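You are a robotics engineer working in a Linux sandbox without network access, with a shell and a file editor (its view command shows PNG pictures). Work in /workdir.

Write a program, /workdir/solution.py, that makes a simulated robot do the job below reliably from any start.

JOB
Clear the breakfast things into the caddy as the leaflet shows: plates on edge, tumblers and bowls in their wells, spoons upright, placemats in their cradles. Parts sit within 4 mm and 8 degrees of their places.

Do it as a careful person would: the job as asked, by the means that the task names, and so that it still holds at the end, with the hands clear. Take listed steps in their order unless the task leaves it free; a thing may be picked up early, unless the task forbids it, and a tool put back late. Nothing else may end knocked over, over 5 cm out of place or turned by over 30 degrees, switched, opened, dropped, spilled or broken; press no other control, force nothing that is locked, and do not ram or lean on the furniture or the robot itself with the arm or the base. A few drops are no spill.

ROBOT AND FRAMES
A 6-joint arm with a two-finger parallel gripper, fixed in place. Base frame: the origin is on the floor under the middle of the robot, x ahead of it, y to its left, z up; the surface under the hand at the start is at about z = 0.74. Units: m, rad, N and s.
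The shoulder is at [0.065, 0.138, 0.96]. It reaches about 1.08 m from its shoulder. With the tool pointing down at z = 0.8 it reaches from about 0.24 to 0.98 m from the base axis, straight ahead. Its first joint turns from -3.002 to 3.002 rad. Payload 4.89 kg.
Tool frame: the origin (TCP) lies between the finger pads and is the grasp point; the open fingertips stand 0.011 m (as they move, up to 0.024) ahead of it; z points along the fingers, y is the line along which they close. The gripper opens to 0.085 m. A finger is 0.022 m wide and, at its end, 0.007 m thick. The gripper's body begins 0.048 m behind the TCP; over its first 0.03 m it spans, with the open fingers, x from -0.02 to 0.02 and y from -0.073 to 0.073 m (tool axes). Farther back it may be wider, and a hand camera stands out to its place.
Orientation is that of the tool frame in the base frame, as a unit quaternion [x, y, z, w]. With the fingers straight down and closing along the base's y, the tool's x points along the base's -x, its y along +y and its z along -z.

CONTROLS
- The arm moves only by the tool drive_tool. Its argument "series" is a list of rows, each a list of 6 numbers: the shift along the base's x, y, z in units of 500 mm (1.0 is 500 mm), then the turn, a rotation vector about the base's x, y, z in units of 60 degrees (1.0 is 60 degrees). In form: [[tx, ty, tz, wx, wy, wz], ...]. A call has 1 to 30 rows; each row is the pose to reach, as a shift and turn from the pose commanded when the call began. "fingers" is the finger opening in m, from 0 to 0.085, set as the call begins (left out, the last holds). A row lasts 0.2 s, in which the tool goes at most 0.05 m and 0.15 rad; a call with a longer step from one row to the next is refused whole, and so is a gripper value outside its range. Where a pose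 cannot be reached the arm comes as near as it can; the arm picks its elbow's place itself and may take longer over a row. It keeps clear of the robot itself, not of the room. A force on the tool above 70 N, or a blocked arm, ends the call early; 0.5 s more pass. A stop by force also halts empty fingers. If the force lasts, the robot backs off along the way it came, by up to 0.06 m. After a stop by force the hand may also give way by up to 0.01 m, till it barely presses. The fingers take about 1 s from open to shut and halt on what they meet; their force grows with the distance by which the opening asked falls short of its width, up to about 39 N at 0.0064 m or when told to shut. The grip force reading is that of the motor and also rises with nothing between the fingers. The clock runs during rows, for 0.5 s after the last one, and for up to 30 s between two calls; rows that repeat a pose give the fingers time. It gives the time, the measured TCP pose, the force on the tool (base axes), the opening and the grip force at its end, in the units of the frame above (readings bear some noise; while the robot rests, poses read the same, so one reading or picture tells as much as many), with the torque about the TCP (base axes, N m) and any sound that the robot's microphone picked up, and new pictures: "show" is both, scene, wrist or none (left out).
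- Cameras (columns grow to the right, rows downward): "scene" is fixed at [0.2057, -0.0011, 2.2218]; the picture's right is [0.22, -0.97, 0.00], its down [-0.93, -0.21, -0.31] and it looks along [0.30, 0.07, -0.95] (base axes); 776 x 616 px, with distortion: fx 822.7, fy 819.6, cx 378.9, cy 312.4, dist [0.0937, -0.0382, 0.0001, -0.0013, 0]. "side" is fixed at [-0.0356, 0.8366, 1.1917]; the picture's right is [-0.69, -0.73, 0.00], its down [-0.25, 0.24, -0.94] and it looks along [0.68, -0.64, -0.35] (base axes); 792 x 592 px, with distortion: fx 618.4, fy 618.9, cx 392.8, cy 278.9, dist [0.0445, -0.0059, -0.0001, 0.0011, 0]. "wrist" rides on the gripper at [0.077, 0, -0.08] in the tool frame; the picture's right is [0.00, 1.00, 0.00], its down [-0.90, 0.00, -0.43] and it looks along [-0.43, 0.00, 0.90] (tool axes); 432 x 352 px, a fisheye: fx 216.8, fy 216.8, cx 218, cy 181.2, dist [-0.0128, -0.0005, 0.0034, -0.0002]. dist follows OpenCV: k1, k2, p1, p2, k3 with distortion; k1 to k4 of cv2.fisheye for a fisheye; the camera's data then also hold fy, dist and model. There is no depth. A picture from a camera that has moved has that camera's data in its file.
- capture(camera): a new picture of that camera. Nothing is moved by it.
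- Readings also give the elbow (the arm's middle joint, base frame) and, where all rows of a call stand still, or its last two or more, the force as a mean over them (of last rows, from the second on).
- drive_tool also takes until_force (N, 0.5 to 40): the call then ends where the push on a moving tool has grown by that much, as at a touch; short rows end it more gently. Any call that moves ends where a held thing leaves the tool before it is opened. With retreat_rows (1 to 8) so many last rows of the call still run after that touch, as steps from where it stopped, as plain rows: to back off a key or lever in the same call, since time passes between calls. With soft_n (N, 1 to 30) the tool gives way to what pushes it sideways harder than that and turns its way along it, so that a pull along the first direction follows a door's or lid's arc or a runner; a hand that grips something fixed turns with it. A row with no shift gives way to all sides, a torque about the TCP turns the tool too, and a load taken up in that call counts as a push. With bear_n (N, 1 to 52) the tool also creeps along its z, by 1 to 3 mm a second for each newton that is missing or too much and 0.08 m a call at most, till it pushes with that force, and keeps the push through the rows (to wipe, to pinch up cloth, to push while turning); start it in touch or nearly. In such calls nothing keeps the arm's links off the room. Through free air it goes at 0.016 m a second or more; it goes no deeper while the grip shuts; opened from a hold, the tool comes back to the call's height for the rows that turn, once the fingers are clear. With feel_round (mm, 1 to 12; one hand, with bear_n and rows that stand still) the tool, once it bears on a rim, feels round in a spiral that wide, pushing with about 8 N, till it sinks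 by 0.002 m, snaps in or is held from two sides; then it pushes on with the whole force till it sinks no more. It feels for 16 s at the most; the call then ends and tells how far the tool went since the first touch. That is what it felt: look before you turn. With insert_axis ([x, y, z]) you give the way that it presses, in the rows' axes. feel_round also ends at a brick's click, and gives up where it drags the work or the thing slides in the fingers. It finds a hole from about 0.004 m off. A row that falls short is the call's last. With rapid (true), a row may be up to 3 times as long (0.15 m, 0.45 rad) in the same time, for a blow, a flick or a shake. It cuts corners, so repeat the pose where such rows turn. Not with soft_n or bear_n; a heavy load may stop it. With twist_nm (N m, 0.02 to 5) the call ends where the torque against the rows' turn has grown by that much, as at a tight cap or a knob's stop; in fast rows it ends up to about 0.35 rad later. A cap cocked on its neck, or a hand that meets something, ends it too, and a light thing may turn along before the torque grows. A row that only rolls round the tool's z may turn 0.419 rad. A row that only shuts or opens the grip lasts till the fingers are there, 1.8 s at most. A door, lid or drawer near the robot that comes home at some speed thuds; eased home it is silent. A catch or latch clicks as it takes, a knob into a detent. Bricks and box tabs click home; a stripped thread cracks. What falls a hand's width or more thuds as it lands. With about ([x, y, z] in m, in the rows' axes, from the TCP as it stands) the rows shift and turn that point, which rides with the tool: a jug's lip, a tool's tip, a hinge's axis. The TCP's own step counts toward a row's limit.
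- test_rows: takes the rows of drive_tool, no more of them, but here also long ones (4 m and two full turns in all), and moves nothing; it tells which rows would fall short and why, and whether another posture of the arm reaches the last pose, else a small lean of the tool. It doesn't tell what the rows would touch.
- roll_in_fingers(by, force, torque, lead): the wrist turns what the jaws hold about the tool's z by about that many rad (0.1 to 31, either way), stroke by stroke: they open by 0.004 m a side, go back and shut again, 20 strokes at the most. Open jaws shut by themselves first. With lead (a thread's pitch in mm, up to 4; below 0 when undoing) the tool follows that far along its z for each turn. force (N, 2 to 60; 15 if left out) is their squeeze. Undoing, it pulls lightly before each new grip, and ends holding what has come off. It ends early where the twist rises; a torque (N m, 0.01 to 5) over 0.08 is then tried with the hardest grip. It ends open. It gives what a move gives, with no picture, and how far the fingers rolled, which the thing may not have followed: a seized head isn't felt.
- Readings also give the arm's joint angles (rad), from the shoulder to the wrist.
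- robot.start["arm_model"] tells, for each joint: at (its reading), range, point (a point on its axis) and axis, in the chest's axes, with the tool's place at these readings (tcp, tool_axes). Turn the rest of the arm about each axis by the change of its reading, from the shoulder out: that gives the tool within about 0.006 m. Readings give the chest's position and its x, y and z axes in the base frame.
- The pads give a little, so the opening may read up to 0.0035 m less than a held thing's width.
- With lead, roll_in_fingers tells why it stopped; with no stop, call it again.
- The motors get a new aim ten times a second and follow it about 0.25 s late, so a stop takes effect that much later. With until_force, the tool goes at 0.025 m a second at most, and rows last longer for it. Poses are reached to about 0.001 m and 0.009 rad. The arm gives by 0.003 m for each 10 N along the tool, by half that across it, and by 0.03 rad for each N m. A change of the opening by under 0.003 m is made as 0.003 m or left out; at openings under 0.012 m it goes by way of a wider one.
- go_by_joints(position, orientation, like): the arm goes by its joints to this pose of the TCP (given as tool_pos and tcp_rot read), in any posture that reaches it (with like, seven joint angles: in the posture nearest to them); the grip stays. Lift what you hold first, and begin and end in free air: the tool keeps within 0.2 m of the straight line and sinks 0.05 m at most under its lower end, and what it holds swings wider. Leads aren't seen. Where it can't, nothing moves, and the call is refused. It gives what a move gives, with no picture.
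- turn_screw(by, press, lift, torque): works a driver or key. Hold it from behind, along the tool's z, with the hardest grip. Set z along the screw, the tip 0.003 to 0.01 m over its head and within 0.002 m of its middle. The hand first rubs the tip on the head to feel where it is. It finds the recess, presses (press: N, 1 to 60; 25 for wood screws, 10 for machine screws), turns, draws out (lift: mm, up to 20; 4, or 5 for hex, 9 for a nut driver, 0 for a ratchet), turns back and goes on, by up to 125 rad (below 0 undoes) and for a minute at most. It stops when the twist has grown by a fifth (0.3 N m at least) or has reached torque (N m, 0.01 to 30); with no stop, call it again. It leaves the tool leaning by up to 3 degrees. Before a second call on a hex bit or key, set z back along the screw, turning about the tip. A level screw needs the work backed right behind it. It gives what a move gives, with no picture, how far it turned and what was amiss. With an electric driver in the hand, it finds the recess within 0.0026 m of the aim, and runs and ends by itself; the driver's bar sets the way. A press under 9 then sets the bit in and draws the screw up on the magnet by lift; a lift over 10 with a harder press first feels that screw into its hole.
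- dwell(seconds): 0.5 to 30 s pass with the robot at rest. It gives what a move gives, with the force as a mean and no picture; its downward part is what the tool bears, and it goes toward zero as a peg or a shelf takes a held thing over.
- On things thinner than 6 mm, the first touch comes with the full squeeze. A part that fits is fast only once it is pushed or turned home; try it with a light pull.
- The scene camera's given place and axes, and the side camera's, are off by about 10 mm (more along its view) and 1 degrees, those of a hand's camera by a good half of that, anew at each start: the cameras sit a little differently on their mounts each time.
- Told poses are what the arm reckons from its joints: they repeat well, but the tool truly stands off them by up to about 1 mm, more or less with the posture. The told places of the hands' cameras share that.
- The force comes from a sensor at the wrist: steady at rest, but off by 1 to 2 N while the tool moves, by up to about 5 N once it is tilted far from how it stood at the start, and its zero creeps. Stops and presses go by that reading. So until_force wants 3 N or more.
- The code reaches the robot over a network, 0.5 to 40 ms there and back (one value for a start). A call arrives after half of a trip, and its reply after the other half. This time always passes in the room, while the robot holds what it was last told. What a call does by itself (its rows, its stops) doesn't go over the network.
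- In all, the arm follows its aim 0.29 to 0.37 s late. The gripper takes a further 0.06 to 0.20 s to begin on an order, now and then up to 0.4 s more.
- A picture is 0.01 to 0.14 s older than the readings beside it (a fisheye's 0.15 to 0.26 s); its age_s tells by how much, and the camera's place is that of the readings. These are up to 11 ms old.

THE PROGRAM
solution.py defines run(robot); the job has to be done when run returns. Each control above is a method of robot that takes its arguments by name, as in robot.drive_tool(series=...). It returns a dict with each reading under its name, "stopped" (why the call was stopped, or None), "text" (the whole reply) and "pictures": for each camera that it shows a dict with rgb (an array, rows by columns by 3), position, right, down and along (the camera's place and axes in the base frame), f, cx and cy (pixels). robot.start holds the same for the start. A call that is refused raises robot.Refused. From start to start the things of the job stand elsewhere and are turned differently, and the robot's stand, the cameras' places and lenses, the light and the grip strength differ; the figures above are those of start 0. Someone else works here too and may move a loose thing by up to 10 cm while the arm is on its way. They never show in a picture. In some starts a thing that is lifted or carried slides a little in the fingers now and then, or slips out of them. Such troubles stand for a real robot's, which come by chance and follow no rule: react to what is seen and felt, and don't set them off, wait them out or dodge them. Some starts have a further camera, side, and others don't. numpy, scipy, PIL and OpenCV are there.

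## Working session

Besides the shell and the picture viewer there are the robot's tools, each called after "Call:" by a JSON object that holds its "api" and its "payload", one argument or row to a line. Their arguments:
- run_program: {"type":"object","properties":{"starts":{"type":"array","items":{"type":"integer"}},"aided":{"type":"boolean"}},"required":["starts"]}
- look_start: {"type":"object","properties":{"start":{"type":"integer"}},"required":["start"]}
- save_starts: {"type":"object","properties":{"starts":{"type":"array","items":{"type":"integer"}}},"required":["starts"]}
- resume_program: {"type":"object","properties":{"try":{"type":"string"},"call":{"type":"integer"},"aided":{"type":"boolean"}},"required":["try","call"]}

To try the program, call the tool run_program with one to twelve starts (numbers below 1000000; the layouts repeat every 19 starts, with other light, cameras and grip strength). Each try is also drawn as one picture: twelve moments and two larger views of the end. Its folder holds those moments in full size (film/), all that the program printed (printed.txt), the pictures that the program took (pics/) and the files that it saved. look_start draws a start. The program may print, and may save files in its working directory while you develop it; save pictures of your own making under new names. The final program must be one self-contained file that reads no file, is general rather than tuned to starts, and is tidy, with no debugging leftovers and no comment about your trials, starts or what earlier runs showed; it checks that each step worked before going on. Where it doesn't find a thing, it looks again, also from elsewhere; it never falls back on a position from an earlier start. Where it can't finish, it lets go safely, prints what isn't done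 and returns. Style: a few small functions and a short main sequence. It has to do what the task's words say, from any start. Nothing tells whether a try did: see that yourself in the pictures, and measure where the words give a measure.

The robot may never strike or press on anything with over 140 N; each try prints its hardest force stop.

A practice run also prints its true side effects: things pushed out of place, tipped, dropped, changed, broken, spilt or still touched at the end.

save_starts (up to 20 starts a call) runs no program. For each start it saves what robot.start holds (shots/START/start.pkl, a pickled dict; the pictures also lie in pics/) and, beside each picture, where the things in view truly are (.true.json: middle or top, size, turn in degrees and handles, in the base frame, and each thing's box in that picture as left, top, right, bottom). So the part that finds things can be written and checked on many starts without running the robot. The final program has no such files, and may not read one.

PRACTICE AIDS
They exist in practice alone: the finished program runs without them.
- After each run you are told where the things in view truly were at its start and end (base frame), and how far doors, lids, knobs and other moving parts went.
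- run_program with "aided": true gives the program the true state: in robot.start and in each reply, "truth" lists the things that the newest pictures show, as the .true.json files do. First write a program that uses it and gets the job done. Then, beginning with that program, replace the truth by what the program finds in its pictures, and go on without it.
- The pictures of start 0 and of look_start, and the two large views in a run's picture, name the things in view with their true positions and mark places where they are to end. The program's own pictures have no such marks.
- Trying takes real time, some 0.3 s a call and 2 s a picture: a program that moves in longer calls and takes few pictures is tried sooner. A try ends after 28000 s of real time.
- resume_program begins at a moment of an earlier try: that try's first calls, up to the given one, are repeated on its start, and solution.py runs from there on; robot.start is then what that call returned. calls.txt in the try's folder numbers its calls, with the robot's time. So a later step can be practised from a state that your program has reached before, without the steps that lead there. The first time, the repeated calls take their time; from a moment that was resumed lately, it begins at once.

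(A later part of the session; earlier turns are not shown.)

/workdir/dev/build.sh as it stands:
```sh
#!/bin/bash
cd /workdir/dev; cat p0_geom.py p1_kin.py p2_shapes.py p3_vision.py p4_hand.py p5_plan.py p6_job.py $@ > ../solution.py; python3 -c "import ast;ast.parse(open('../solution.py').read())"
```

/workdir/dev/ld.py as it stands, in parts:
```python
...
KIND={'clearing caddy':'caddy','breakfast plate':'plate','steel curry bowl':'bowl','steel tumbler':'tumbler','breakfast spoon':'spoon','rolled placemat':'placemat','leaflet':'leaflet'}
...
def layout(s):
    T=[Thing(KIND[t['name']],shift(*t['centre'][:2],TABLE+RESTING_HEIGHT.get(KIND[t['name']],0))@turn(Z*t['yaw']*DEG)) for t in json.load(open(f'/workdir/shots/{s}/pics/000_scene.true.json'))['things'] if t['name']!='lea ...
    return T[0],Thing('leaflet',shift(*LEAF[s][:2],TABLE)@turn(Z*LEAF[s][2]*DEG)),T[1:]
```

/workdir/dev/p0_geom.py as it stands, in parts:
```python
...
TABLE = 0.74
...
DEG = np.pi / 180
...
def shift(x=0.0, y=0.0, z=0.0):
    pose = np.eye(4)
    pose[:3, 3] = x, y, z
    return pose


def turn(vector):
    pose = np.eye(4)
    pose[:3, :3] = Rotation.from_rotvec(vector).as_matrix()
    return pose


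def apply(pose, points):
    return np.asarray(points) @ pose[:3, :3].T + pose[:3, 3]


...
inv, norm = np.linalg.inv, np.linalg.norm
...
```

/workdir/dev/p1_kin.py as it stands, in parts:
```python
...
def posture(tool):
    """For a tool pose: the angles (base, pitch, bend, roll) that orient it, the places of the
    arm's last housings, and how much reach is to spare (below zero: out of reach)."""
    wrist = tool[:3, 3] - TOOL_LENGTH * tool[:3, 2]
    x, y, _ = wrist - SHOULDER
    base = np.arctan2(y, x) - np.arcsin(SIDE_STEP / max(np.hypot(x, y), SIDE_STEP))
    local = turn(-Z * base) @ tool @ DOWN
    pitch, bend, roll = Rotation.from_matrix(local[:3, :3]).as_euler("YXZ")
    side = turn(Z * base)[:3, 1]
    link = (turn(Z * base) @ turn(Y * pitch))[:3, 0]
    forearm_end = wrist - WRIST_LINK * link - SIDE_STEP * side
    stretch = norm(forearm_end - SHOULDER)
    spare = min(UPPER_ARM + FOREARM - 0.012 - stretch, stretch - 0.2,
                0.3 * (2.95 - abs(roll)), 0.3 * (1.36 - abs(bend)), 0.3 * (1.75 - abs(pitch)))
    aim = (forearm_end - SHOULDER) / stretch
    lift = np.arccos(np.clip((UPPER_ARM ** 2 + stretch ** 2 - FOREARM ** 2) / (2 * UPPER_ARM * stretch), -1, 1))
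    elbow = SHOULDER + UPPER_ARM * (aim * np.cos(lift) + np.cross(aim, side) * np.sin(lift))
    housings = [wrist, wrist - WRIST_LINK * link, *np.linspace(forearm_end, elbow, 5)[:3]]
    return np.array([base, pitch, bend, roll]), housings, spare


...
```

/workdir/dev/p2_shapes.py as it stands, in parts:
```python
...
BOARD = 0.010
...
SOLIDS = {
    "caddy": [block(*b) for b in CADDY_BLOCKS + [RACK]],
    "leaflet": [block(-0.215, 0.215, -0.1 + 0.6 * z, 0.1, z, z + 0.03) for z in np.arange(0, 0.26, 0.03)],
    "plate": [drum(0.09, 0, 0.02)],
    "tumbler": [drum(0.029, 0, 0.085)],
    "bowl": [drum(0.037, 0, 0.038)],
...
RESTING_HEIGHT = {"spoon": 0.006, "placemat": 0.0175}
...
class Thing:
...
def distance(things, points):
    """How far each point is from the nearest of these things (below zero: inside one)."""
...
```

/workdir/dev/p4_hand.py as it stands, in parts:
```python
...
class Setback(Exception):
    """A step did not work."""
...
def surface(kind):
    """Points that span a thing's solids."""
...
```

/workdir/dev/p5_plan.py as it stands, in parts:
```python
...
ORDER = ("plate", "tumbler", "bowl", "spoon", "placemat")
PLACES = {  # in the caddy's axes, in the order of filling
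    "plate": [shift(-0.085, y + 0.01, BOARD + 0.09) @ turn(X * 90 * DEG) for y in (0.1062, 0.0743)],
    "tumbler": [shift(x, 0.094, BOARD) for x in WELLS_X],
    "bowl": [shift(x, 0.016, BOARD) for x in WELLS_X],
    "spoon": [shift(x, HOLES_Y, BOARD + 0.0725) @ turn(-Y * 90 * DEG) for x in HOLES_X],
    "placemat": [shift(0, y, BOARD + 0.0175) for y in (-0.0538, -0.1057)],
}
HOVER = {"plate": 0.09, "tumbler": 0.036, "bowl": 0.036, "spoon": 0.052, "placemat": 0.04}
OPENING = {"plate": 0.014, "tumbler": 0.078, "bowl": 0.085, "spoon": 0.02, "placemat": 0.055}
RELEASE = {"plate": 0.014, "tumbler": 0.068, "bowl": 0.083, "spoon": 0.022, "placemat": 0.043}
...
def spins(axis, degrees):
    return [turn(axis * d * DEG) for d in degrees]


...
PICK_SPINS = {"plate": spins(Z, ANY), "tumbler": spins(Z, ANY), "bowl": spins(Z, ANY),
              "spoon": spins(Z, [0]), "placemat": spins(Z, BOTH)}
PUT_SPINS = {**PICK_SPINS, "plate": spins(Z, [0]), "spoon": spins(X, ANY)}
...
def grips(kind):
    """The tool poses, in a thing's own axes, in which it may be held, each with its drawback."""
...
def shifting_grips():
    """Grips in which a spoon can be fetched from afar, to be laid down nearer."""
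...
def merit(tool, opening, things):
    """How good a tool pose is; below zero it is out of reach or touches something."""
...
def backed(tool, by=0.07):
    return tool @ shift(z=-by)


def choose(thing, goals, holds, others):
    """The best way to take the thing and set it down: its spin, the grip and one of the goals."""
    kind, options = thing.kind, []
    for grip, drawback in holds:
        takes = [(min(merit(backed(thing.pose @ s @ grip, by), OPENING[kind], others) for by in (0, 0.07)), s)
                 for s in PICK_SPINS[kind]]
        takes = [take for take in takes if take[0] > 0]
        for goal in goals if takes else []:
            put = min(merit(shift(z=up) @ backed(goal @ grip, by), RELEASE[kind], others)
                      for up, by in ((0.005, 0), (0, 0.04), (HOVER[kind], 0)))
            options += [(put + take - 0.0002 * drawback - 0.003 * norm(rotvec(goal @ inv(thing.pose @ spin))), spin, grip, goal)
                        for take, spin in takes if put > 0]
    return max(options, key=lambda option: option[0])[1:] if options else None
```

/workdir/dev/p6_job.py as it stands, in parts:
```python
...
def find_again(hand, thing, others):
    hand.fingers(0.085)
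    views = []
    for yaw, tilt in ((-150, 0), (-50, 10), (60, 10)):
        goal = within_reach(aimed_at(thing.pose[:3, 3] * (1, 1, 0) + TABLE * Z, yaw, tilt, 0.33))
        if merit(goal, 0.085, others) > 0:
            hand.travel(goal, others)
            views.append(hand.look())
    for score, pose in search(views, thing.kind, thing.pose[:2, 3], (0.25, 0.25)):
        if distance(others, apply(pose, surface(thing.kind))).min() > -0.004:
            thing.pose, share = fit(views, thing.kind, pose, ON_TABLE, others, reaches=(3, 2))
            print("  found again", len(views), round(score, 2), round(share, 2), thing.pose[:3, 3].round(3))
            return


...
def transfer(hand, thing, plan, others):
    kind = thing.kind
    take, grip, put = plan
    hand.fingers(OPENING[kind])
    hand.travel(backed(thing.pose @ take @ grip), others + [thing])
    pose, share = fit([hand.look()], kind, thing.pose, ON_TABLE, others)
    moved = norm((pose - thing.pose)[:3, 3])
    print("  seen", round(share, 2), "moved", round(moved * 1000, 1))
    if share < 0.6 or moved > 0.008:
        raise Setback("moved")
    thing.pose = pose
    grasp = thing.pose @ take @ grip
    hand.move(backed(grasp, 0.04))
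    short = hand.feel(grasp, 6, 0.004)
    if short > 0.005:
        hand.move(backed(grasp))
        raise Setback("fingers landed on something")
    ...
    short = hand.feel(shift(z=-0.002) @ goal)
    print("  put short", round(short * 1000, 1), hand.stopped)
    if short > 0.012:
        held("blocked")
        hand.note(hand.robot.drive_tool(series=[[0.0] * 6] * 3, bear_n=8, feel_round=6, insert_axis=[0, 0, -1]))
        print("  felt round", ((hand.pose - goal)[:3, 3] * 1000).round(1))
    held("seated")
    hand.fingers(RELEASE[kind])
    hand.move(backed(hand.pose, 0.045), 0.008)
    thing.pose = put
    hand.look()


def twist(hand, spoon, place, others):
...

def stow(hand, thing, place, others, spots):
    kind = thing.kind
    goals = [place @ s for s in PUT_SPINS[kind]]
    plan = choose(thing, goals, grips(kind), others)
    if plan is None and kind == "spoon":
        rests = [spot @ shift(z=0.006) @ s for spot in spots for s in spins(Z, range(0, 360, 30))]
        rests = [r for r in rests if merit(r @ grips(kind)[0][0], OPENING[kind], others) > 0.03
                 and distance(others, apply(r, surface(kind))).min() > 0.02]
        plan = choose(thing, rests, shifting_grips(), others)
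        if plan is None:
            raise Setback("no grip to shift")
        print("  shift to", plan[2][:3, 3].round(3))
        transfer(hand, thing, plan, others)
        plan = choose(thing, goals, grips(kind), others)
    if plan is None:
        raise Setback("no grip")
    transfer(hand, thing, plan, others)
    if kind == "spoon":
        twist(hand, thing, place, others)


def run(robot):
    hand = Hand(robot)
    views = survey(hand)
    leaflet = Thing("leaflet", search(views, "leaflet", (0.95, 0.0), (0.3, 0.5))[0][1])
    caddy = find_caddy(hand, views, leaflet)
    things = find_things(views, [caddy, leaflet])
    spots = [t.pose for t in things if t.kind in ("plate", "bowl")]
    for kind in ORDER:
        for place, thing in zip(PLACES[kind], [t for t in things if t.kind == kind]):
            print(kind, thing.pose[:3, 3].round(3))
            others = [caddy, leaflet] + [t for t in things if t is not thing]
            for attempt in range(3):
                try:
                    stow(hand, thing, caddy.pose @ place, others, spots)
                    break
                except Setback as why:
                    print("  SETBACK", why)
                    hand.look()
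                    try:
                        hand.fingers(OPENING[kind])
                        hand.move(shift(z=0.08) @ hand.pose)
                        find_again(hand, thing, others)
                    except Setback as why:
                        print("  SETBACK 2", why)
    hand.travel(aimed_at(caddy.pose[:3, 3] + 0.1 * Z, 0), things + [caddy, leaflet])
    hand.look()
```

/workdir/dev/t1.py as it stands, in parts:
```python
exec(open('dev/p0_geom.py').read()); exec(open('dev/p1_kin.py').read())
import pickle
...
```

Call:
{"api": "run_program", "payload": {
  "starts": [14,10,5,0,1,2],
  "aided": true
}}

```text
start 14: the program ran to its end; ended at 459 s after 269 calls; force stops 0; side effects: none; picture: runs/008_start14/film.png
truly, at the start (base frame, m): clearing caddy middle [0.658, 0.07, 0.784], turned -90.0 degrees; breakfast plate middle [0.557, 0.36, 0.75], turned 90.0 degrees; steel curry bowl middle [0.713, 0.348, 0.759], turned -85.0 degrees; steel tumbler middle [0.903, 0.305, 0.782], turned -118.0 degrees; breakfast spoon middle [0.805, 0.378, 0.746], turned 79.0 degrees; rolled placemat middle [0.663, 0.556, 0.757], turned 0.0 degrees; breakfast plate middle [0.575, -0.235, 0.75], turned -20.0 degrees; steel curry bowl middle [0.735, -0.185, 0.759], turned -90.0 degrees; steel tumbler middle [0.753, -0.293, 0.782], turned -89.0 degrees; breakfast spoon middle [0.825, -0.261, 0.746], turned -88.0 degrees; rolled placemat middle [0.61, -0.408, 0.757], turned 1.0 degrees; leaflet middle [0.98, 0.014, 0.873], turned -94.0 degrees
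truly, at the end (base frame, m): clearing caddy middle [0.658, 0.07, 0.784], turned -90.0 degrees; breakfast plate middle [0.735, 0.154, 0.841], turned 88.0 degrees; steel curry bowl middle [0.674, 0.012, 0.771], turned -85.0 degrees; steel tumbler middle [0.752, 0.014, 0.794], turned -114.0 degrees; breakfast spoon middle [0.664, 0.194, 0.824], turned 8.0 degrees; rolled placemat middle [0.605, 0.069, 0.769], turned -90.0 degrees; breakfast plate middle [0.767, 0.152, 0.841], turned 82.0 degrees; steel curry bowl middle [0.674, -0.066, 0.771], turned -93.0 degrees; steel tumbler middle [0.752, -0.068, 0.794], turned -91.0 degrees; breakfast spoon middle [0.664, 0.114, 0.825], turned 72.0 degrees; rolled placemat middle [0.553, 0.069, 0.769], turned -90.0 degrees; leaflet middle [0.98, 0.014, 0.873], turned -94.0 degrees

start 10: the program ran to its end; ended at 392 s after 230 calls; force stops 0; side effects: none; picture: runs/008_start10/film.png
truly, at the start (base frame, m): clearing caddy middle [0.641, 0.075, 0.784], turned -88.0 degrees; breakfast plate middle [0.572, 0.372, 0.75], turned -95.0 degrees; steel curry bowl middle [0.687, 0.604, 0.759], turned 86.0 degrees; steel tumbler middle [0.897, 0.296, 0.782], turned 131.0 degrees; breakfast spoon middle [0.736, 0.37, 0.746], turned 94.0 degrees; rolled placemat middle [0.625, 0.512, 0.757], turned 0.0 degrees; breakfast plate middle [0.562, -0.225, 0.75], turned -93.0 degrees; steel curry bowl middle [0.735, -0.203, 0.759], turned -72.0 degrees; steel tumbler middle [0.74, -0.301, 0.782], turned -104.0 degrees; breakfast spoon middle [0.821, -0.234, 0.746], turned -93.0 degrees; rolled placemat middle [0.655, -0.407, 0.757], turned 6.0 degrees
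truly, at the end (base frame, m): clearing caddy middle [0.641, 0.075, 0.784], turned -88.0 degrees; breakfast plate middle [0.716, 0.161, 0.841], turned -89.0 degrees; steel curry bowl middle [0.662, -0.061, 0.771], turned 85.0 degrees; steel tumbler middle [0.737, 0.023, 0.794], turned 136.0 degrees; breakfast spoon middle [0.648, 0.121, 0.824], turned 11.0 degrees; rolled placemat middle [0.587, 0.072, 0.769], turned -88.0 degrees; breakfast plate middle [0.748, 0.163, 0.841], turned -85.0 degrees; steel curry bowl middle [0.659, 0.018, 0.771], turned -77.0 degrees; steel tumbler middle [0.74, -0.058, 0.794], turned -105.0 degrees; breakfast spoon middle [0.643, 0.201, 0.824], turned 5.0 degrees; rolled placemat middle [0.535, 0.074, 0.769], turned 92.0 degrees

start 5: the program ran to its end; ended at 417 s after 233 calls; force stops 0; side effects: none; picture: runs/008_start5/film.png
truly, at the start (base frame, m): clearing caddy middle [0.608, 0.12, 0.784], turned -90.0 degrees; breakfast plate middle [0.491, 0.422, 0.75], turned -7.0 degrees; steel curry bowl middle [0.852, 0.259, 0.759], turned 87.0 degrees; steel tumbler middle [0.692, 0.423, 0.782], turned -82.0 degrees; breakfast spoon middle [0.788, 0.44, 0.746], turned 119.0 degrees; rolled placemat middle [0.548, 0.598, 0.757], turned 3.0 degrees; breakfast plate middle [0.525, -0.185, 0.75], turned -20.0 degrees; steel curry bowl middle [0.692, -0.142, 0.759], turned -94.0 degrees; steel tumbler middle [0.692, -0.24, 0.782], turned -69.0 degrees; breakfast spoon middle [0.774, -0.204, 0.746], turned -95.0 degrees; rolled placemat middle [0.575, -0.349, 0.757], turned -1.0 degrees
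truly, at the end (base frame, m): clearing caddy middle [0.608, 0.12, 0.784], turned -90.0 degrees; breakfast plate middle [0.685, 0.208, 0.841], turned 82.0 degrees; steel curry bowl middle [0.624, 0.063, 0.771], turned 71.0 degrees; steel tumbler middle [0.702, 0.063, 0.794], turned -82.0 degrees; breakfast spoon middle [0.615, 0.244, 0.824], turned 9.0 degrees; rolled placemat middle [0.555, 0.122, 0.769], turned 90.0 degrees; breakfast plate middle [0.717, 0.204, 0.841], turned 91.0 degrees; steel curry bowl middle [0.624, -0.016, 0.771], turned -95.0 degrees; steel tumbler middle [0.702, -0.016, 0.794], turned -72.0 degrees; breakfast spoon middle [0.615, 0.164, 0.824], turned 144.0 degrees; rolled placemat middle [0.502, 0.119, 0.769], turned -90.0 degrees; leaflet middle [0.931, -0.026, 0.873], turned -86.0 degrees

start 0: the program ran to its end; ended at 433 s after 252 calls; force stops 0; side effects: none; picture: runs/008_start0/film.png
truly, at the start (base frame, m): clearing caddy middle [0.636, 0.168, 0.784], turned 175.0 degrees; breakfast plate middle [0.582, 0.428, 0.75], turned -86.0 degrees; steel curry bowl middle [0.924, 0.411, 0.759], turned 92.0 degrees; steel tumbler middle [0.727, 0.485, 0.782], turned -95.0 degrees; breakfast spoon middle [0.838, 0.447, 0.746], turned 76.0 degrees; rolled placemat middle [0.709, 0.597, 0.757], turned -6.0 degrees; breakfast plate middle [0.551, -0.155, 0.75], turned -119.0 degrees; steel curry bowl middle [0.734, -0.141, 0.759], turned -106.0 degrees; steel tumbler middle [0.816, -0.04, 0.782], turned -40.0 degrees; breakfast spoon middle [0.836, -0.219, 0.746], turned -101.0 degrees; rolled placemat middle [0.628, -0.357, 0.757], turned 10.0 degrees
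truly, at the end (base frame, m): clearing caddy middle [0.637, 0.168, 0.784], turned 175.0 degrees; breakfast plate middle [0.714, 0.084, 0.841], turned -179.0 degrees; steel curry bowl middle [0.5, 0.164, 0.771], turned 38.0 degrees; steel tumbler middle [0.571, 0.079, 0.794], turned -107.0 degrees; breakfast spoon middle [0.76, 0.15, 0.824], turned -84.0 degrees; rolled placemat middle [0.643, 0.221, 0.769], turned -5.0 degrees; breakfast plate middle [0.714, 0.052, 0.841], turned -42.0 degrees; steel curry bowl middle [0.577, 0.157, 0.771], turned -96.0 degrees; steel tumbler middle [0.493, 0.085, 0.794], turned -63.0 degrees; breakfast spoon middle [0.679, 0.157, 0.824], turned -87.0 degrees; rolled placemat middle [0.648, 0.273, 0.769], turned -5.0 degrees; leaflet middle [0.998, 0.002, 0.873], turned -85.0 degrees

start 1: the program ran to its end; ended at 456 s after 263 calls; force stops 0; side effects: none; picture: runs/008_start1/film.png
truly, at the start (base frame, m): clearing caddy middle [0.641, 0.028, 0.784], turned -90.0 degrees; breakfast plate middle [0.561, 0.326, 0.75], turned -89.0 degrees; steel curry bowl middle [0.725, 0.28, 0.759], turned -84.0 degrees; steel tumbler middle [0.572, 0.569, 0.782], turned -26.0 degrees; breakfast spoon middle [0.945, 0.208, 0.746], turned 71.0 degrees; rolled placemat middle [0.615, 0.47, 0.757], turned 0.0 degrees; breakfast plate middle [0.575, -0.285, 0.75], turned -20.0 degrees; steel curry bowl middle [0.735, -0.235, 0.759], turned -90.0 degrees; steel tumbler middle [0.749, -0.356, 0.782], turned -95.0 degrees; breakfast spoon middle [0.815, -0.296, 0.746], turned -94.0 degrees; rolled placemat middle [0.739, -0.453, 0.757], turned -7.0 degrees
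truly, at the end (base frame, m): clearing caddy middle [0.641, 0.028, 0.784], turned -90.0 degrees; breakfast plate middle [0.717, 0.112, 0.841], turned -91.0 degrees; steel curry bowl middle [0.655, -0.03, 0.771], turned -57.0 degrees; steel tumbler middle [0.736, -0.107, 0.794], turned -25.0 degrees; breakfast spoon middle [0.648, 0.072, 0.824], turned 9.0 degrees; rolled placemat middle [0.586, 0.026, 0.769], turned -89.0 degrees; breakfast plate middle [0.749, 0.11, 0.841], turned 83.0 degrees; steel curry bowl middle [0.658, -0.107, 0.771], turned -93.0 degrees; steel tumbler middle [0.735, -0.03, 0.794], turned -95.0 degrees; breakfast spoon middle [0.647, 0.152, 0.824], turned 6.0 degrees; rolled placemat middle [0.534, 0.025, 0.769], turned -89.0 degrees; leaflet middle [0.979, -0.137, 0.873], turned -86.0 degrees

start 2: the program ran to its end; ended at 464 s after 266 calls; force stops 0; side effects: none; picture: runs/008_start2/film.png
truly, at the start (base frame, m): clearing caddy middle [0.635, 0.035, 0.784], turned -89.0 degrees; breakfast plate middle [0.572, 0.329, 0.75], turned -90.0 degrees; steel curry bowl middle [0.914, 0.113, 0.759], turned 147.0 degrees; steel tumbler middle [0.877, 0.294, 0.782], turned -168.0 degrees; breakfast spoon middle [0.753, 0.343, 0.746], turned 112.0 degrees; rolled placemat middle [0.73, 0.512, 0.757], turned 6.0 degrees; breakfast plate middle [0.575, -0.285, 0.75], turned -20.0 degrees; steel curry bowl middle [0.735, -0.235, 0.759], turned -90.0 degrees; steel tumbler middle [0.744, -0.356, 0.782], turned -87.0 degrees; breakfast spoon middle [0.821, -0.201, 0.746], turned -75.0 degrees; rolled placemat middle [0.653, -0.433, 0.757], turned 0.0 degrees
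truly, at the end (base frame, m): clearing caddy middle [0.635, 0.035, 0.784], turned -89.0 degrees; breakfast plate middle [0.711, 0.118, 0.841], turned -90.0 degrees; steel curry bowl middle [0.653, -0.101, 0.771], turned 142.0 degrees; steel tumbler middle [0.731, -0.021, 0.794], turned -159.0 degrees; breakfast spoon middle [0.64, 0.159, 0.824], turned 10.0 degrees; rolled placemat middle [0.582, 0.034, 0.769], turned 91.0 degrees; breakfast plate middle [0.743, 0.125, 0.841], turned 92.0 degrees; steel curry bowl middle [0.653, -0.022, 0.771], turned -93.0 degrees; steel tumbler middle [0.731, -0.099, 0.794], turned -89.0 degrees; breakfast spoon middle [0.642, 0.081, 0.824], turned -142.0 degrees; rolled placemat middle [0.529, 0.032, 0.769], turned -89.0 degrees
```

```bash
cd /workdir; grep -c SETBACK runs/008_*/trace.txt; grep -h -B3 -A3 -E "SETBACK|blocked" runs/008_*/trace.txt | grep -v "\[pic" | cut -c1-220 | head -60; grep -v "\[pic" runs/008_start14/trace.txt | sed -n '/^spoon/,/^placemat/p' | cut -c1-150 | head -70
```

```text
runs/008_start0/trace.txt:0
runs/008_start1/trace.txt:1
runs/008_start10/trace.txt:0
runs/008_start14/trace.txt:0
runs/008_start2/trace.txt:2
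runs/008_start5/trace.txt:0
  shift to [0.562 0.324 0.746]
  seen 0.57 moved 1.1
  SETBACK moved
--
tumbler [ 0.743 -0.356  0.74 ]
  seen 0.1 moved 4.3
  SETBACK moved
--
  held lifted 0.79 [-0.4 -1.9  0.4] [-0.  -0.7  0.4] 0.012
    [call 185] stopped in row 13: the held thing left the tool; the commanded pose is now the measured one F=[0.5, 0.3, -0.3] w=0.0
  SETBACK stopped in row 13: the held thing left the tool; the commanded pose is now the measured one
spoon [0.805 0.377 0.746]
  shift to [ 0.574 -0.235  0.746]
  seen 0.75 moved 1.3
  grasp short 0.1 width 0.0119
  held table 0.95 [0.5 0.7 0.4] [-0.   0.5 -1.2] 0.0119
  held lifted 0.91 [ 0.4  0.7 -0.1] [-0.  -0.6 -1.2] 0.0119
  held hover 0.83 [ 0.   0.8 -0.3] [-0.   0.2 -1.1] 0.0119
  held hover2 0.87 [ 0.3 -0.2  0. ] [-0.   0.2 -0.2] 0.0119
  put short 2.1 None
  held seated 0.92 [0.1 0.3 0.7] [-0.   0.6 -0.2] 0.0119
  seen 0.92 moved 2.3
  grasp short 0.7 width 0.0119
  held table 0.85 [ 0.4 -0.6 -0.1] [ 0.  -0.2 -0. ] 0.0119
  held lifted 0.92 [ 0.4 -0.4 -0.4] [ 0.  -0.9  0. ] 0.0119
  held hover 0.8 [ 0.7 -0.5 -0.2] [ 0.  -0.5 -0.1] 0.0119
  held hover2 0.85 [-0.7 -0.4 -0.1] [-0.   0.1 -0.1] 0.0119
    [call 166] stopped in row 3: the force on the tool changed by as much as was asked; the commanded pose now lies on the row's line, as far along as
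  put short 2.6 stopped in row 3: the force on the tool changed by as much as was asked; the commanded pose now lies on the row's line, as far along a
  held seated 0.27 [ 0.4 -0.5 -0.1] [-0.  -0.3  0.1] 0.0119
  twist 0.0333 45
  short 0.00040597808015458385
  pinch 0.0057
  pinch 0.0057
spoon [ 0.825 -0.261  0.746]
  shift to [ 0.574 -0.235  0.746]
  seen 0.73 moved 0.5
  grasp short 0.3 width 0.0119
  held table 0.53 [-0.9 -0.8 -0.1] [-0.  -1.1  0.1] 0.0119
  held lifted 0.54 [-0.4 -0.5 -0.4] [ 0.  -2.3  0.1] 0.0119
  held hover 0.83 [-0.4 -1.2 -0.9] [-0.  -1.4 -0.3] 0.0119
  held hover2 0.89 [ 0.5 -0.2 -1. ] [-0.  -0.8 -0.4] 0.0119
  put short 1.4 None
  held seated 0.63 [-0.2 -0.7 -0.7] [-0.   0.1 -0.3] 0.0119
  seen 0.92 moved 0.6
  grasp short 0.6 width 0.0119
  held table 0.85 [-0.  -0.2 -0.4] [-0.  -0.5  0. ] 0.0119
  held lifted 0.87 [-0.1 -0.3 -0.3] [ 0.  -0.3  0.1] 0.0119
  held hover 0.74 [-2.4 -0.4 -0.1] [0.  0.1 0.1] 0.0119
  held hover2 0.83 [-1.2 -0.1 -0.3] [ 0.  -0.4  0.1] 0.0119
  put short 1.4 None
  held seated 0.28 [ 1.6 -0.2 -0.1] [ 0.  -0.2  0. ] 0.0119
  twist -0.0058 90
  short 0.000774219035907868
  pinch 0.0057
  pinch 0.0057
placemat [0.665 0.555 0.758]
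```

```bash
cd /workdir && ls -la --time-style=full-iso runs/008_*/solution.py runs/008_*/film.png runs/008_*/trace.txt| awk '{print $7,$9}'; cat > dev/ev.py <<'EOF'
# events: things whose true pose changed between pictures
import pickle,sys,numpy as np
for run in sys.argv[1:]:
    log=pickle.load(open(f'/workdir/runs/{run}/log.pkl','rb'))
    for i,e in enumerate(log):
        if e['truth'] is None: continue
EOF
grep -n -A14 -E "^tumbler \[ 0.743" runs/008_start2/trace.txt | cut -c1-150;  grep -n -B12 -A22 "left the tool;.*w=" runs/008_start2/trace.txt | cut -c1-150; sed -n 180,190p runs/008_start2/calls.txt | cut -c1-200
```

```text
00:00:00.000000000 runs/008_start0/film.png
17:00:03.808498695 runs/008_start0/solution.py
17:08:28.732884439 runs/008_start0/trace.txt
00:00:00.000000000 runs/008_start1/film.png
17:00:05.096121501 runs/008_start1/solution.py
17:08:49.648885086 runs/008_start1/trace.txt
00:00:00.000000000 runs/008_start10/film.png
17:00:06.134579434 runs/008_start10/solution.py
17:07:58.068883491 runs/008_start10/trace.txt
00:00:00.000000000 runs/008_start14/film.png
17:00:28.065949753 runs/008_start14/solution.py
17:09:07.416885635 runs/008_start14/trace.txt
00:00:00.000000000 runs/008_start2/film.png
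17:00:05.001024840 runs/008_start2/solution.py
17:08:49.480885081 runs/008_start2/trace.txt
00:00:00.000000000 runs/008_start5/film.png
17:00:25.853998299 runs/008_start5/solution.py
17:08:24.984884323 runs/008_start5/trace.txt
62:tumbler [ 0.743 -0.356  0.74 ]
63-    [pic 31 call 81]
64-  seen 0.1 moved 4.3
65-  SETBACK moved
66-    [pic 32 call 82]
67-    [pic 33 call 87]
68-    [pic 34 call 89]
69-    [pic 35 call 91]
70-  found again 3 0.78 0.88 [ 0.789 -0.375  0.74 ]
71-    [pic 36 call 94]
72-  seen 1.0 moved 0.8
73-  grasp short 0.2 width 0.0568
74-    [pic 37 call 98]
75-  held table 1.0 [ 1.   0.  -0.6] [-0.1 -0.3 -0. ] 0.0568
76-    [pic 38 call 100]
143-    [pic 66 call 172]
144-  pinch 0.0055
145-    [pic 67 call 175]
146-spoon [ 0.82  -0.201  0.746]
147-  shift to [ 0.574 -0.284  0.746]
148-    [pic 68 call 178]
149-  seen 0.78 moved 0.5
150-  grasp short 0.8 width 0.012
151-    [pic 69 call 182]
152-  held table 0.76 [-0.2 -2.1  0.4] [-0.  -0.6  0.5] 0.012
153-    [pic 70 call 184]
154-  held lifted 0.79 [-0.4 -1.9  0.4] [-0.  -0.7  0.4] 0.012
155:    [call 185] stopped in row 13: the held thing left the tool; the commanded pose is now the measured one F=[0.5, 0.3, -0.3] w=0.0
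156-  SETBACK stopped in row 13: the held thing left the tool; the commanded pose is now the measured one
157-    [pic 71 call 186]
158-    [pic 72 call 192]
159-    [pic 73 call 194]
160-    [pic 74 call 196]
161-  found again 3 0.92 0.85 [ 0.625 -0.299  0.746]
162-    [pic 75 call 199]
163-  seen 0.89 moved 1.1
164-  grasp short 1.1 width 0.012
165-    [pic 76 call 203]
166-  held table 0.84 [-0.8  0.9 -0.5] [-0.  -0.8  0.6] 0.012
167-    [pic 77 call 205]
168-  held lifted 0.73 [-0.4  1.3 -0.5] [-0.  -0.8  0.3] 0.012
169-    [pic 78 call 208]
170-  held hover 0.88 [-2.5  0.5 -0.4] [-0.  -0.7  0.4] 0.012
171-    [pic 79 call 210]
172-  held hover2 0.93 [-1.6  0.5 -0.6] [-0.  -1.1  0.2] 0.012
173-  put short 1.7 None
174-    [pic 80 call 213]
175-  held seated 0.41 [ 2.5  0.8 -0.1] [-0.  -0.   0.2] 0.012
176-    [pic 81 call 216]
177-  twist -0.0058 90
180 313.6 s drive_tool
181 315.3 s drive_tool
182 315.3 s capture
183 316.9 s drive_tool
184 316.9 s capture
185 321.1 s drive_tool
186 321.1 s capture
187 322.8 s drive_tool
188 324.6 s drive_tool
189 326.8 s drive_tool
190 332.7 s drive_tool
```

```bash
cd /workdir && python3 - <<'EOF'
exec(open('/workdir/dev/ld.py').read())
for s in (3,4):
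    caddy,leaf,things=layout(s)
    spots=[t.pose for t in things if t.kind in('plate','bowl')]
    for kind in ORDER[:3]:
        for place,th in zip(PLACES[kind],[t for t in things if t.kind==kind]): th.pose=caddy.pose@place
    th=[t for t in things if t.kind=='spoon'][0]
    others=[caddy,leaf]+[t for t in things if t is not th]
    print(s,[(t.kind,t.pose[:2,3].round(2).tolist()) for t in others])
    rests = [spot @ shift(z=0.006) @ q for spot in spots for q in spins(Z, range(0, 360, 30))]
    rests = [r for r in rests if merit(r @ grips('spoon')[0][0], .02, others) > 0.03 and distance(others, apply(r, surface('spoon'))).min() > 0.02]
    for g,d in shifting_grips():
        m=[merit(backed(th.pose@g,b),.02,others) for b in (0,.07)]
        if min(m)>0:
            print(d,np.round(m,3),np.round(np.max([[merit(shift(z=up)@backed(r@g,by),RELEASE['spoon'],others) for up,by in ((.005,0),(0,.04),(.052,0))] for r in rests],0),3))
    print(choose(th,rests,shifting_grips(),others) is None)
s=9
caddy,leaf,things=layout(s)
pl=[t for t in things if t.kind=='plate']
for order in (pl,pl[::-1]):
  for place,th in zip(PLACES['plate'],order):
    others=[caddy,leaf]+[t for t in things if t is not th]
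    for g,d in grips('plate'):
        T=caddy.pose@place@g
        print(th.pose[:2,3],max(min(merit(backed(th.pose@q@g,b),.014,others) for b in (0,.07)) for q in PICK_SPINS['plate']).round(3),[round(merit(shift(z=up)@backed(T,by),.014,others),3) for up,by in ((.005,0),(0,.04),(.09,0))],posture(T)[0])
EOF
```

```text
3 [('caddy', [0.72, 0.02]), ('leaflet', [1.1, -0.15]), ('plate', [0.84, 0.11]), ('bowl', [0.74, -0.03]), ('tumbler', [0.82, -0.04]), ('placemat', [0.8, 0.51]), ('plate', [0.81, 0.11]), ('bowl', [0.74, -0.11]), ('tumbler', [0.81, -0.11]), ('spoon', [0.93, -0.26]), ('placemat', [0.76, -0.48])]
True
4 [('caddy', [0.71, 0.18]), ('leaflet', [1.06, -0.07]), ('plate', [0.83, 0.27]), ('bowl', [0.73, 0.12]), ('tumbler', [0.8, 0.12]), ('placemat', [0.65, 0.62]), ('plate', [0.79, 0.27]), ('bowl', [0.73, 0.05]), ('tumbler', [0.8, 0.05]), ('spoon', [0.88, -0.13]), ('placemat', [0.71, -0.31])]
True
[0.46 0.27] 0.038 [np.float64(0.037), np.float64(0.026), np.float64(0.037)] [-0.25 -1.17  0.28 -1.45]
[0.46 0.27] 0.037 [np.float64(0.037), np.float64(0.026), np.float64(0.037)] [-0.25 -1.17  0.28  1.69]
[ 0.44 -0.34] 0.037 [np.float64(0.029), np.float64(-1.024), np.float64(0.032)] [-0.29 -1.17  0.32 -1.44]
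[ 0.44 -0.34] 0.038 [np.float64(0.029), np.float64(-1.024), np.float64(0.032)] [-0.29 -1.17  0.32  1.7 ]
[ 0.44 -0.34] 0.037 [np.float64(0.037), np.float64(0.026), np.float64(0.037)] [-0.25 -1.17  0.28 -1.45]
[ 0.44 -0.34] 0.038 [np.float64(0.037), np.float64(0.026), np.float64(0.037)] [-0.25 -1.17  0.28  1.69]
[0.46 0.27] 0.038 [np.float64(0.029), np.float64(-1.024), np.float64(0.032)] [-0.29 -1.17  0.32 -1.44]
[0.46 0.27] 0.037 [np.float64(0.029), np.float64(-1.024), np.float64(0.032)] [-0.29 -1.17  0.32  1.7 ]
```

```bash
cd /workdir && cat > dev/pl.py <<'EOF'
# true poses (caddy axes) of one kind through the pictures
exec(open('/workdir/dev/ld.py').read())
import sys
kind=sys.argv[1]
for run in sys.argv[2:]:
    log=pickle.load(open(f'/workdir/runs/{run}/log.pkl','rb'))
    tr=lambda e:(e['truth']['things'] if isinstance(e['truth'],dict) else e['truth']) or []
    c=[t for e in log for t in tr(e) if 'caddy' in t['name']][0]
    C=inv(shift(*c['centre'][:2],TABLE)@turn(Z*c['yaw']*DEG)); last={}
    o=run+': '
    for i,e in enumerate(log):
        for t in tr(e):
            if KIND[t['name']]!=kind: continue
            p=apply(C,t['centre'])*1000
            if abs(p[0])<180 and abs(p[1])<132:
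                key=int(np.argmin([norm(p[:2]-q[:2,3]*1000) for q in PLACES[kind]]))
                d=p-apply(PLACES[kind][key],SOLIDS[kind][0][:3] if kind!='spoon' else (0,0,0))*1000
                s='(%.0f %.0f %.0f t%d y%d)'%(*d,t['tilt'],(t['yaw']-c['yaw']+180)%360-180)
                if last.get(key)!=s: o+=f' {i}#{key}{s}'
                last[key]=s
    print(o)
EOF
python3 dev/pl.py plate 008_start{14,10,5,0,1,2}; python3 dev/pl.py spoon 008_start{14,10,5,0,1,2}
```

```text
008_start14:  13#0(1 -0 91 t90 y179) 14#0(1 1 89 t92 y-176) 15#0(2 -0 1 t91 y-177) 16#0(3 3 1 t87 y172) 20#1(2 1 91 t91 y-180) 21#1(1 2 91 t90 y-180) 22#1(2 1 2 t90 y-180) 23#1(1 3 1 t87 y178)
008_start10:  13#0(-2 -0 91 t90 y0) 14#0(1 -0 90 t91 y-1) 15#0(1 -1 1 t91 y-1) 16#0(1 4 1 t87 y3) 20#1(-1 -0 91 t90 y0) 21#1(1 1 89 t92 y1) 22#1(-1 -1 2 t91 y1) 23#1(2 4 1 t87 y-1)
008_start5:  13#0(0 6 89 t91 y-180) 14#0(0 3 87 t90 y-179) 15#0(1 -0 1 t89 y-179) 16#0(1 3 1 t87 y-179) 20#1(2 -0 90 t90 y-180) 21#1(0 1 90 t91 y-178) 22#1(-1 -0 2 t90 y-179) 23#1(-2 3 1 t87 y172) 58#1(-3 3 1 t87 y172)
008_start0:  13#0(-0 -1 90 t90 y-180) 14#0(0 -0 88 t92 y-149) 15#0(-1 -0 2 t91 y-155) 16#0(-3 3 1 t87 y143) 20#1(-1 1 91 t90 y0) 21#1(0 -1 89 t91 y-3) 22#1(0 -0 2 t91 y-2) 23#1(-0 3 1 t87 y6)
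008_start1:  13#0(1 -1 91 t91 y-178) 14#0(-1 -2 92 t91 y-178) 15#0(0 -3 2 t91 y-178) 16#0(3 2 1 t87 y173) 20#1(0 -2 91 t90 y0) 21#1(0 -1 88 t91 y0) 22#1(0 -1 2 t91 y0) 23#1(1 2 1 t87 y-1)
008_start2:  13#0(1 0 91 t90 y-180) 14#0(-2 0 89 t91 y-180) 15#0(-1 -1 2 t91 y-180) 16#0(-2 3 1 t87 y-179) 20#1(-1 1 91 t90 y-1) 21#1(-1 1 87 t91 y1) 22#1(-1 0 2 t91 y1) 23#1(3 3 1 t87 y-1) 81#0(-3 3 1 t87 y-179)
008_start14:  62#0(0 -0 55 t90 y-8) 63#0(0 -0 53 t89 y83) 64#0(0 -0 2 t89 y101) 65#0(1 -1 2 t90 y-80) 67#0(0 -1 2 t90 y10) 68#0(1 -0 2 t91 y27) 69#0(0 -1 2 t90 y16) 70#0(-0 -1 2 t89 y-163) 80#1(2 1 53 t90 y-34) 81#1(0 1 55 t90 y17) 82#0(0 -1 2 t90 y17) 82#1(2 1 2 t90 y15) 83#1(0 -0 2 t90 y-42) 85#0(0 -1 1 t90 y98) 85#1(0 -0 2 t90 y-26) 86#0(0 -1 1 t90 y99) 86#1(0 -1 2 t90 y90) 87#0(0 -1 1 t90 y98) 87#1(-0 -1 2 t90 y162) 93#1(0 -1 2 t90 y-18) 94#0(0 -1 1 t90 y97) 94#1(-0 -1 2 t90 y162) 100#0(0 -1 1 t90 y101) 101#0(0 -1 1 t90 y98) 101#1(0 -1 2 t90 y162)
008_start10:  55#0(-0 -1 52 t90 y17) 56#0(-0 -1 56 t89 y50) 57#0(-1 0 2 t90 y72) 58#0(-1 -1 2 t90 y97) 60#0(-0 -1 2 t90 y150) 61#0(-1 0 2 t90 y123) 62#0(-2 1 2 t91 y126) 63#0(-0 -1 2 t90 y-54) 64#0(-1 -1 2 t90 y-54) 65#0(-1 0 1 t90 y126) 66#1(-0 0 52 t90 y53) 67#1(-1 1 53 t90 y-168) 68#1(-0 0 2 t90 y-90) 68#0(-1 -1 1 t90 y94) 69#1(-0 1 2 t90 y-103) 69#0(-1 -1 1 t90 y95) 71#1(1 0 2 t90 y46) 71#0(-1 -1 1 t90 y93) 72#1(-0 2 2 t90 y53) 72#0(-1 -1 1 t90 y94) 73#1(-1 1 2 t89 y-126) 73#0(-1 -1 1 t90 y92) 74#1(-0 1 2 t90 y54) 74#0(-1 -1 1 t90 y96) 75#0(-1 -1 1 t90 y90) 79#1(-1 2 1 t90 y-126) 79#0(-1 -1 1 t90 y113) 80#1(-1 2 1 t90 y-127) 80#0(-1 -1 1 t90 y92) 86#1(-1 2 1 t90 y99) 86#0(-1 -1 1 t90 y96) 87#0(-1 -1 1 t90 y93)
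008_start5:  55#0(-2 -0 52 t90 y-125) 56#0(-2 -0 52 t89 y171) 57#0(-0 -0 2 t89 y177) 58#0(2 -0 2 t91 y-31) 60#0(2 -0 2 t90 y40) 61#0(0 1 2 t90 y118) 62#0(0 -1 2 t90 y-90) 66#1(-1 1 52 t90 y-122) 67#1(0 -0 55 t89 y87) 68#0(0 -0 1 t90 y90) 68#1(-1 -0 2 t90 y143) 69#0(0 -0 1 t90 y98) 69#1(0 -0 2 t90 y-163) 71#0(0 -0 1 t90 y100) 71#1(0 -2 2 t90 y-9) 72#0(0 -0 1 t90 y98) 72#1(0 -0 2 t90 y-125) 73#1(0 -0 2 t90 y-126) 79#0(0 -0 1 t90 y108) 80#0(0 -0 1 t90 y99) 80#1(0 1 2 t90 y54) 86#0(0 -0 1 t90 y112) 86#1(0 -0 1 t90 y55) 87#0(0 -0 1 t90 y99) 87#1(0 -0 1 t90 y-126)
008_start0:  62#0(-2 -0 51 t90 y162) 63#0(-1 -2 52 t90 y-96) 64#0(0 -1 2 t90 y-132) 65#0(0 1 2 t90 y77) 67#0(0 1 2 t90 y31) 68#0(-1 1 2 t90 y69) 69#0(-1 1 2 t90 y54) 73#1(-1 -0 53 t90 y-19) 74#1(-0 -1 54 t89 y95) 75#0(-1 0 1 t90 y98) 75#1(-0 0 2 t89 y115) 76#0(-1 0 1 t90 y99) 76#1(-0 -1 2 t90 y120) 78#0(-1 0 1 t90 y98) 78#1(-0 -1 2 t90 y-115) 79#0(-1 0 1 t90 y99) 79#1(1 1 2 t90 y33) 80#0(-1 0 1 t90 y97) 80#1(-0 0 2 t90 y-162) 86#0(-1 0 1 t90 y94) 87#0(-1 0 1 t90 y98) 87#1(1 1 1 t90 y18) 93#0(-1 0 1 t90 y101) 93#1(1 0 1 t90 y102) 94#1(1 0 1 t90 y98)
008_start1:  55#0(0 -2 53 t90 y-60) 56#0(2 -2 53 t90 y-56) 57#0(2 -2 2 t90 y151) 58#0(2 -2 2 t90 y174) 60#0(0 -2 2 t90 y-93) 61#0(0 -2 2 t90 y-100) 62#0(0 -2 2 t90 y-87) 70#0(0 -1 2 t90 y91) 78#1(-0 -1 54 t90 y-125) 79#1(0 -1 53 t91 y-77) 80#1(0 -1 2 t91 y-80) 80#0(0 -1 1 t90 y-90) 81#1(-0 -0 2 t90 y100) 81#0(0 -1 1 t90 y91) 82#1(0 -1 2 t90 y-80) 82#0(0 -1 1 t90 y93) 83#1(0 -2 2 t91 y8) 84#1(2 -0 2 t90 y28) 84#0(0 -1 1 t90 y90) 85#1(0 -0 2 t90 y-180) 85#0(0 -1 1 t90 y94) 91#1(0 -0 1 t90 y98) 92#0(0 -1 1 t90 y95) 98#1(0 -0 1 t90 y104) 98#0(0 -1 1 t90 y105) 99#1(0 -0 1 t90 y99) 99#0(0 -1 1 t90 y96)
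008_start2:  60#0(-0 1 53 t90 y-155) 61#0(-0 1 53 t90 y26) 62#0(-0 1 2 t90 y44) 63#0(-0 2 2 t90 y42) 64#0(-2 -1 2 t90 y-138) 65#0(-1 -1 2 t90 y2) 66#0(1 0 3 t90 y114) 67#0(1 1 2 t90 y90) 78#1(-0 1 52 t90 y-174) 79#1(-0 -0 55 t89 y97) 80#0(1 0 2 t90 y90) 80#1(-0 1 2 t89 y104) 81#1(-0 -0 2 t90 y90) 83#0(1 0 1 t90 y91) 83#1(-0 -0 2 t90 y-107) 84#0(1 0 1 t90 y98) 84#1(-1 1 2 t90 y24) 85#0(1 0 1 t90 y99) 85#1(-2 2 2 t91 y119) 86#0(1 0 1 t90 y98) 86#1(-1 -0 2 t90 y-63) 91#0(1 0 1 t90 y96) 91#1(-1 -0 2 t90 y-57) 92#0(1 0 1 t90 y98) 92#1(-2 1 2 t90 y126) 98#0(1 0 1 t90 y100) 98#1(-1 1 2 t90 y126) 99#0(1 0 1 t90 y99) 99#1(-1 1 1 t90 y-53)
```

```bash
cd /workdir && python3 - <<'EOF'
import re
p='dev/p1_kin.py'; s=open(p).read(); s=s.replace('stretch - 0.2,','stretch - 0.17,'); open(p,'w').write(s)
p='dev/p5_plan.py'; s=open(p).read()
s=s.replace('PLACES = {','FLOOR = 0.0118\nPLACES = {').replace('BOARD + 0.09','FLOOR + 0.09').replace('0.094, BOARD','0.094, FLOOR').replace('0.016, BOARD','0.016, FLOOR').replace('BOARD + 0.0725','FLOOR + 0.0725').replace('BOARD + 0.0175','FLOOR + 0.0175')
s=s.replace('(0, 0.04), (HOVER','(0, 0.03), (HOVER')
s+='''def free_spots(spoon, area, now, later):
    """Nearby poses on the table that are free now, and from which the spoon can be stood up later."""
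    middles = [(x, y) for x in np.arange(0.3, 1, 0.03) for y in np.arange(-0.6, 0.7, 0.03)
               if cv2.pointPolygonTest(area, (x, y), True) > 0.06]
    spots, body = [], surface("spoon")
    for middle in sorted(middles, key=lambda middle: norm(middle - spoon.pose[:2, 3])):
        poses = (shift(*middle, TABLE + RESTING_HEIGHT["spoon"]) @ spin for spin in spins(Z, range(0, 360, 20)))
        spots += [pose for pose in poses if distance(now, apply(pose, body)).min() > 0.015
                  and merit(pose @ grips("spoon")[0][0], OPENING["spoon"], later) > 0.025]
        if len(spots) > 20:
            break
    return spots


'''
open(p,'w').write(s)
p='dev/p6_job.py'; s=open(p).read()
a=s.index('def stow('); b=s.index('def run(')
s=s[:a]+'''def lay_ready(hand, spoon, area, now, later):
    plan = choose(spoon, free_spots(spoon, area, now, later), shifting_grips(), now)
    if plan is None:
        raise Setback("no grip to shift")
    print("  shift to", plan[2][:3, 3].round(3))
    transfer(hand, spoon, plan, now)


def stow(hand, thing, place, others, area):
    kind = thing.kind
    goals = [place @ s for s in PUT_SPINS[kind]]
    plan = choose(thing, goals, grips(kind), others)
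    if plan is None and kind == "spoon":
        lay_ready(hand, thing, area, others, others)
        plan = choose(thing, goals, grips(kind), others)
    if plan is None:
        raise Setback("no grip")
    transfer(hand, thing, plan, others)
    if kind == "spoon":
        twist(hand, thing, place, others)


'''+s[b:]
s=s.replace('''    spots = [t.pose for t in things if t.kind in ("plate", "bowl")]
''','''    area = cv2.convexHull(np.vstack([apply(t.pose, surface(t.kind))[:, :2] for t in things + [caddy, leaflet]]).astype(np.float32))
    later = [caddy, leaflet] + [Thing(k, caddy.pose @ p) for k in ORDER[:3] for p in PLACES[k]] + [t for t in things if t.kind == "placemat"]
    for spoon in [t for t in things if t.kind == "spoon"]:
        if max(merit(spoon.pose @ grip, OPENING["spoon"], later) for grip, _ in shifting_grips()) < 0.01:
            print("early shift")
            try:
                lay_ready(hand, spoon, area, [caddy, leaflet] + [t for t in things if t is not spoon], later)
            except Setback as why:
                print("  SETBACK", why)
''').replace('others, spots)','others, area)').replace('backed(hand.pose, 0.045), 0.008','backed(hand.pose, 0.03 if kind == "plate" else 0.045), 0.008').replace('share < 0.6 or','share < 0.45 or')
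s=s.replace('''            print("  found again"''','''            print("  found again"''')
open(p,'w').write(s)
EOF
cat > dev/t4.py <<'EOF'
exec(open('/workdir/dev/ld.py').read())
for s in range(19):
    caddy,leaflet,things=layout(s); o=f'{s}:'; t0=time.time()
    area = cv2.convexHull(np.vstack([apply(t.pose, surface(t.kind))[:, :2] for t in things + [caddy, leaflet]]).astype(np.float32))
    later = [caddy, leaflet] + [Thing(k, caddy.pose @ p) for k in ORDER[:3] for p in PLACES[k]] + [t for t in things if t.kind == "placemat"]
    for spoon in [t for t in things if t.kind == "spoon"]:
        if max(merit(spoon.pose @ grip, OPENING["spoon"], later) for grip, _ in shifting_grips()) < 0.01:
            now=[caddy, leaflet] + [t for t in things if t is not spoon]
            plan = choose(spoon, free_spots(spoon, area, now, later), shifting_grips(), now)
            o+=' EARLY '+(str(plan[2][:2,3]) if plan else 'NONE')
            if plan: spoon.pose=plan[2]
    for kind in ORDER:
        for place,th in zip(PLACES[kind],[t for t in things if t.kind==kind]):
            place=caddy.pose@place; others=[caddy,leaflet]+[t for t in things if t is not th]
            goals=[place@q for q in PUT_SPINS[kind]]
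            plan=choose(th,goals,grips(kind),others)
            if plan is None and kind=='spoon':
                plan = choose(th, free_spots(th, area, others, others), shifting_grips(), others)
                if plan: o+=' shift%.2f'%norm((plan[2]-th.pose)[:2,3]); th.pose=plan[2]; plan=choose(th,goals,grips(kind),others)
            if plan is None: o+=' NO '+kind
            th.pose=place
    print(o,'%.0fs'%(time.time()-t0))
EOF
python3 dev/t4.py; dev/build.sh harness.py
```

```text
0: shift0.03 2s
1: shift0.15 NO spoon 2s
2: shift0.01 3s
3: EARLY [0.93 0.33] shift0.02 3s
4: EARLY [0.84 0.51] 2s
5: 1s
6: shift0.05 shift0.03 3s
7: shift0.06 3s
8: shift0.04 NO spoon 4s
9: shift0.05 NO spoon 3s
10: 2s
11: shift0.03 3s
12: shift0.03 shift0.03 3s
13: shift0.06 shift0.05 3s
14: shift0.03 shift0.02 NO spoon 4s
15: shift0.08 NO spoon shift0.05 3s
16: shift0.05 NO spoon shift0.04 4s
17: shift0.05 NO spoon shift0.02 NO spoon 4s
18: shift0.02 NO spoon 2s
```

```bash
cd /workdir && python3 - <<'EOF'
p='dev/p5_plan.py'; s=open(p).read()
s=s.replace('''def choose(''','''def access(tool, opening, things):
    """How good a tool pose is, together with the straight approach to it."""
    return min(merit(backed(tool, by), opening, things) for by in (0, 0.07))


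def choose(''')
s=s.replace('''[(min(merit(backed(thing.pose @ s @ grip, by), OPENING[kind], others) for by in (0, 0.07)), s)
                 for s in PICK_SPINS[kind]]''','''[(access(thing.pose @ spin @ grip, OPENING[kind], others), spin) for spin in PICK_SPINS[kind]]''')
s=s.replace('merit(pose @ grips("spoon")[0][0], OPENING["spoon"], later) > 0.025','access(pose @ grips("spoon")[0][0], OPENING["spoon"], later) > 0.028')
open(p,'w').write(s)
EOF
python3 dev/t4.py; dev/build.sh harness.py
```

```text
0: shift0.04 2s
1: shift0.18 3s
2: shift0.02 3s
3: EARLY [0.93 0.33] shift0.05 3s
4: EARLY [0.81 0.51] 2s
5: 1s
6: shift0.02 shift0.04 3s
7: shift0.08 3s
8: shift0.04 3s
9: shift0.03 3s
10: 1s
11: shift0.03 3s
12: shift0.04 shift0.03 3s
13: shift0.06 shift0.06 3s
14: shift0.01 shift0.04 4s
15: shift0.06 shift0.05 3s
16: shift0.05 shift0.05 4s
17: shift0.05 shift0.03 4s
18: shift0.02 2s
```

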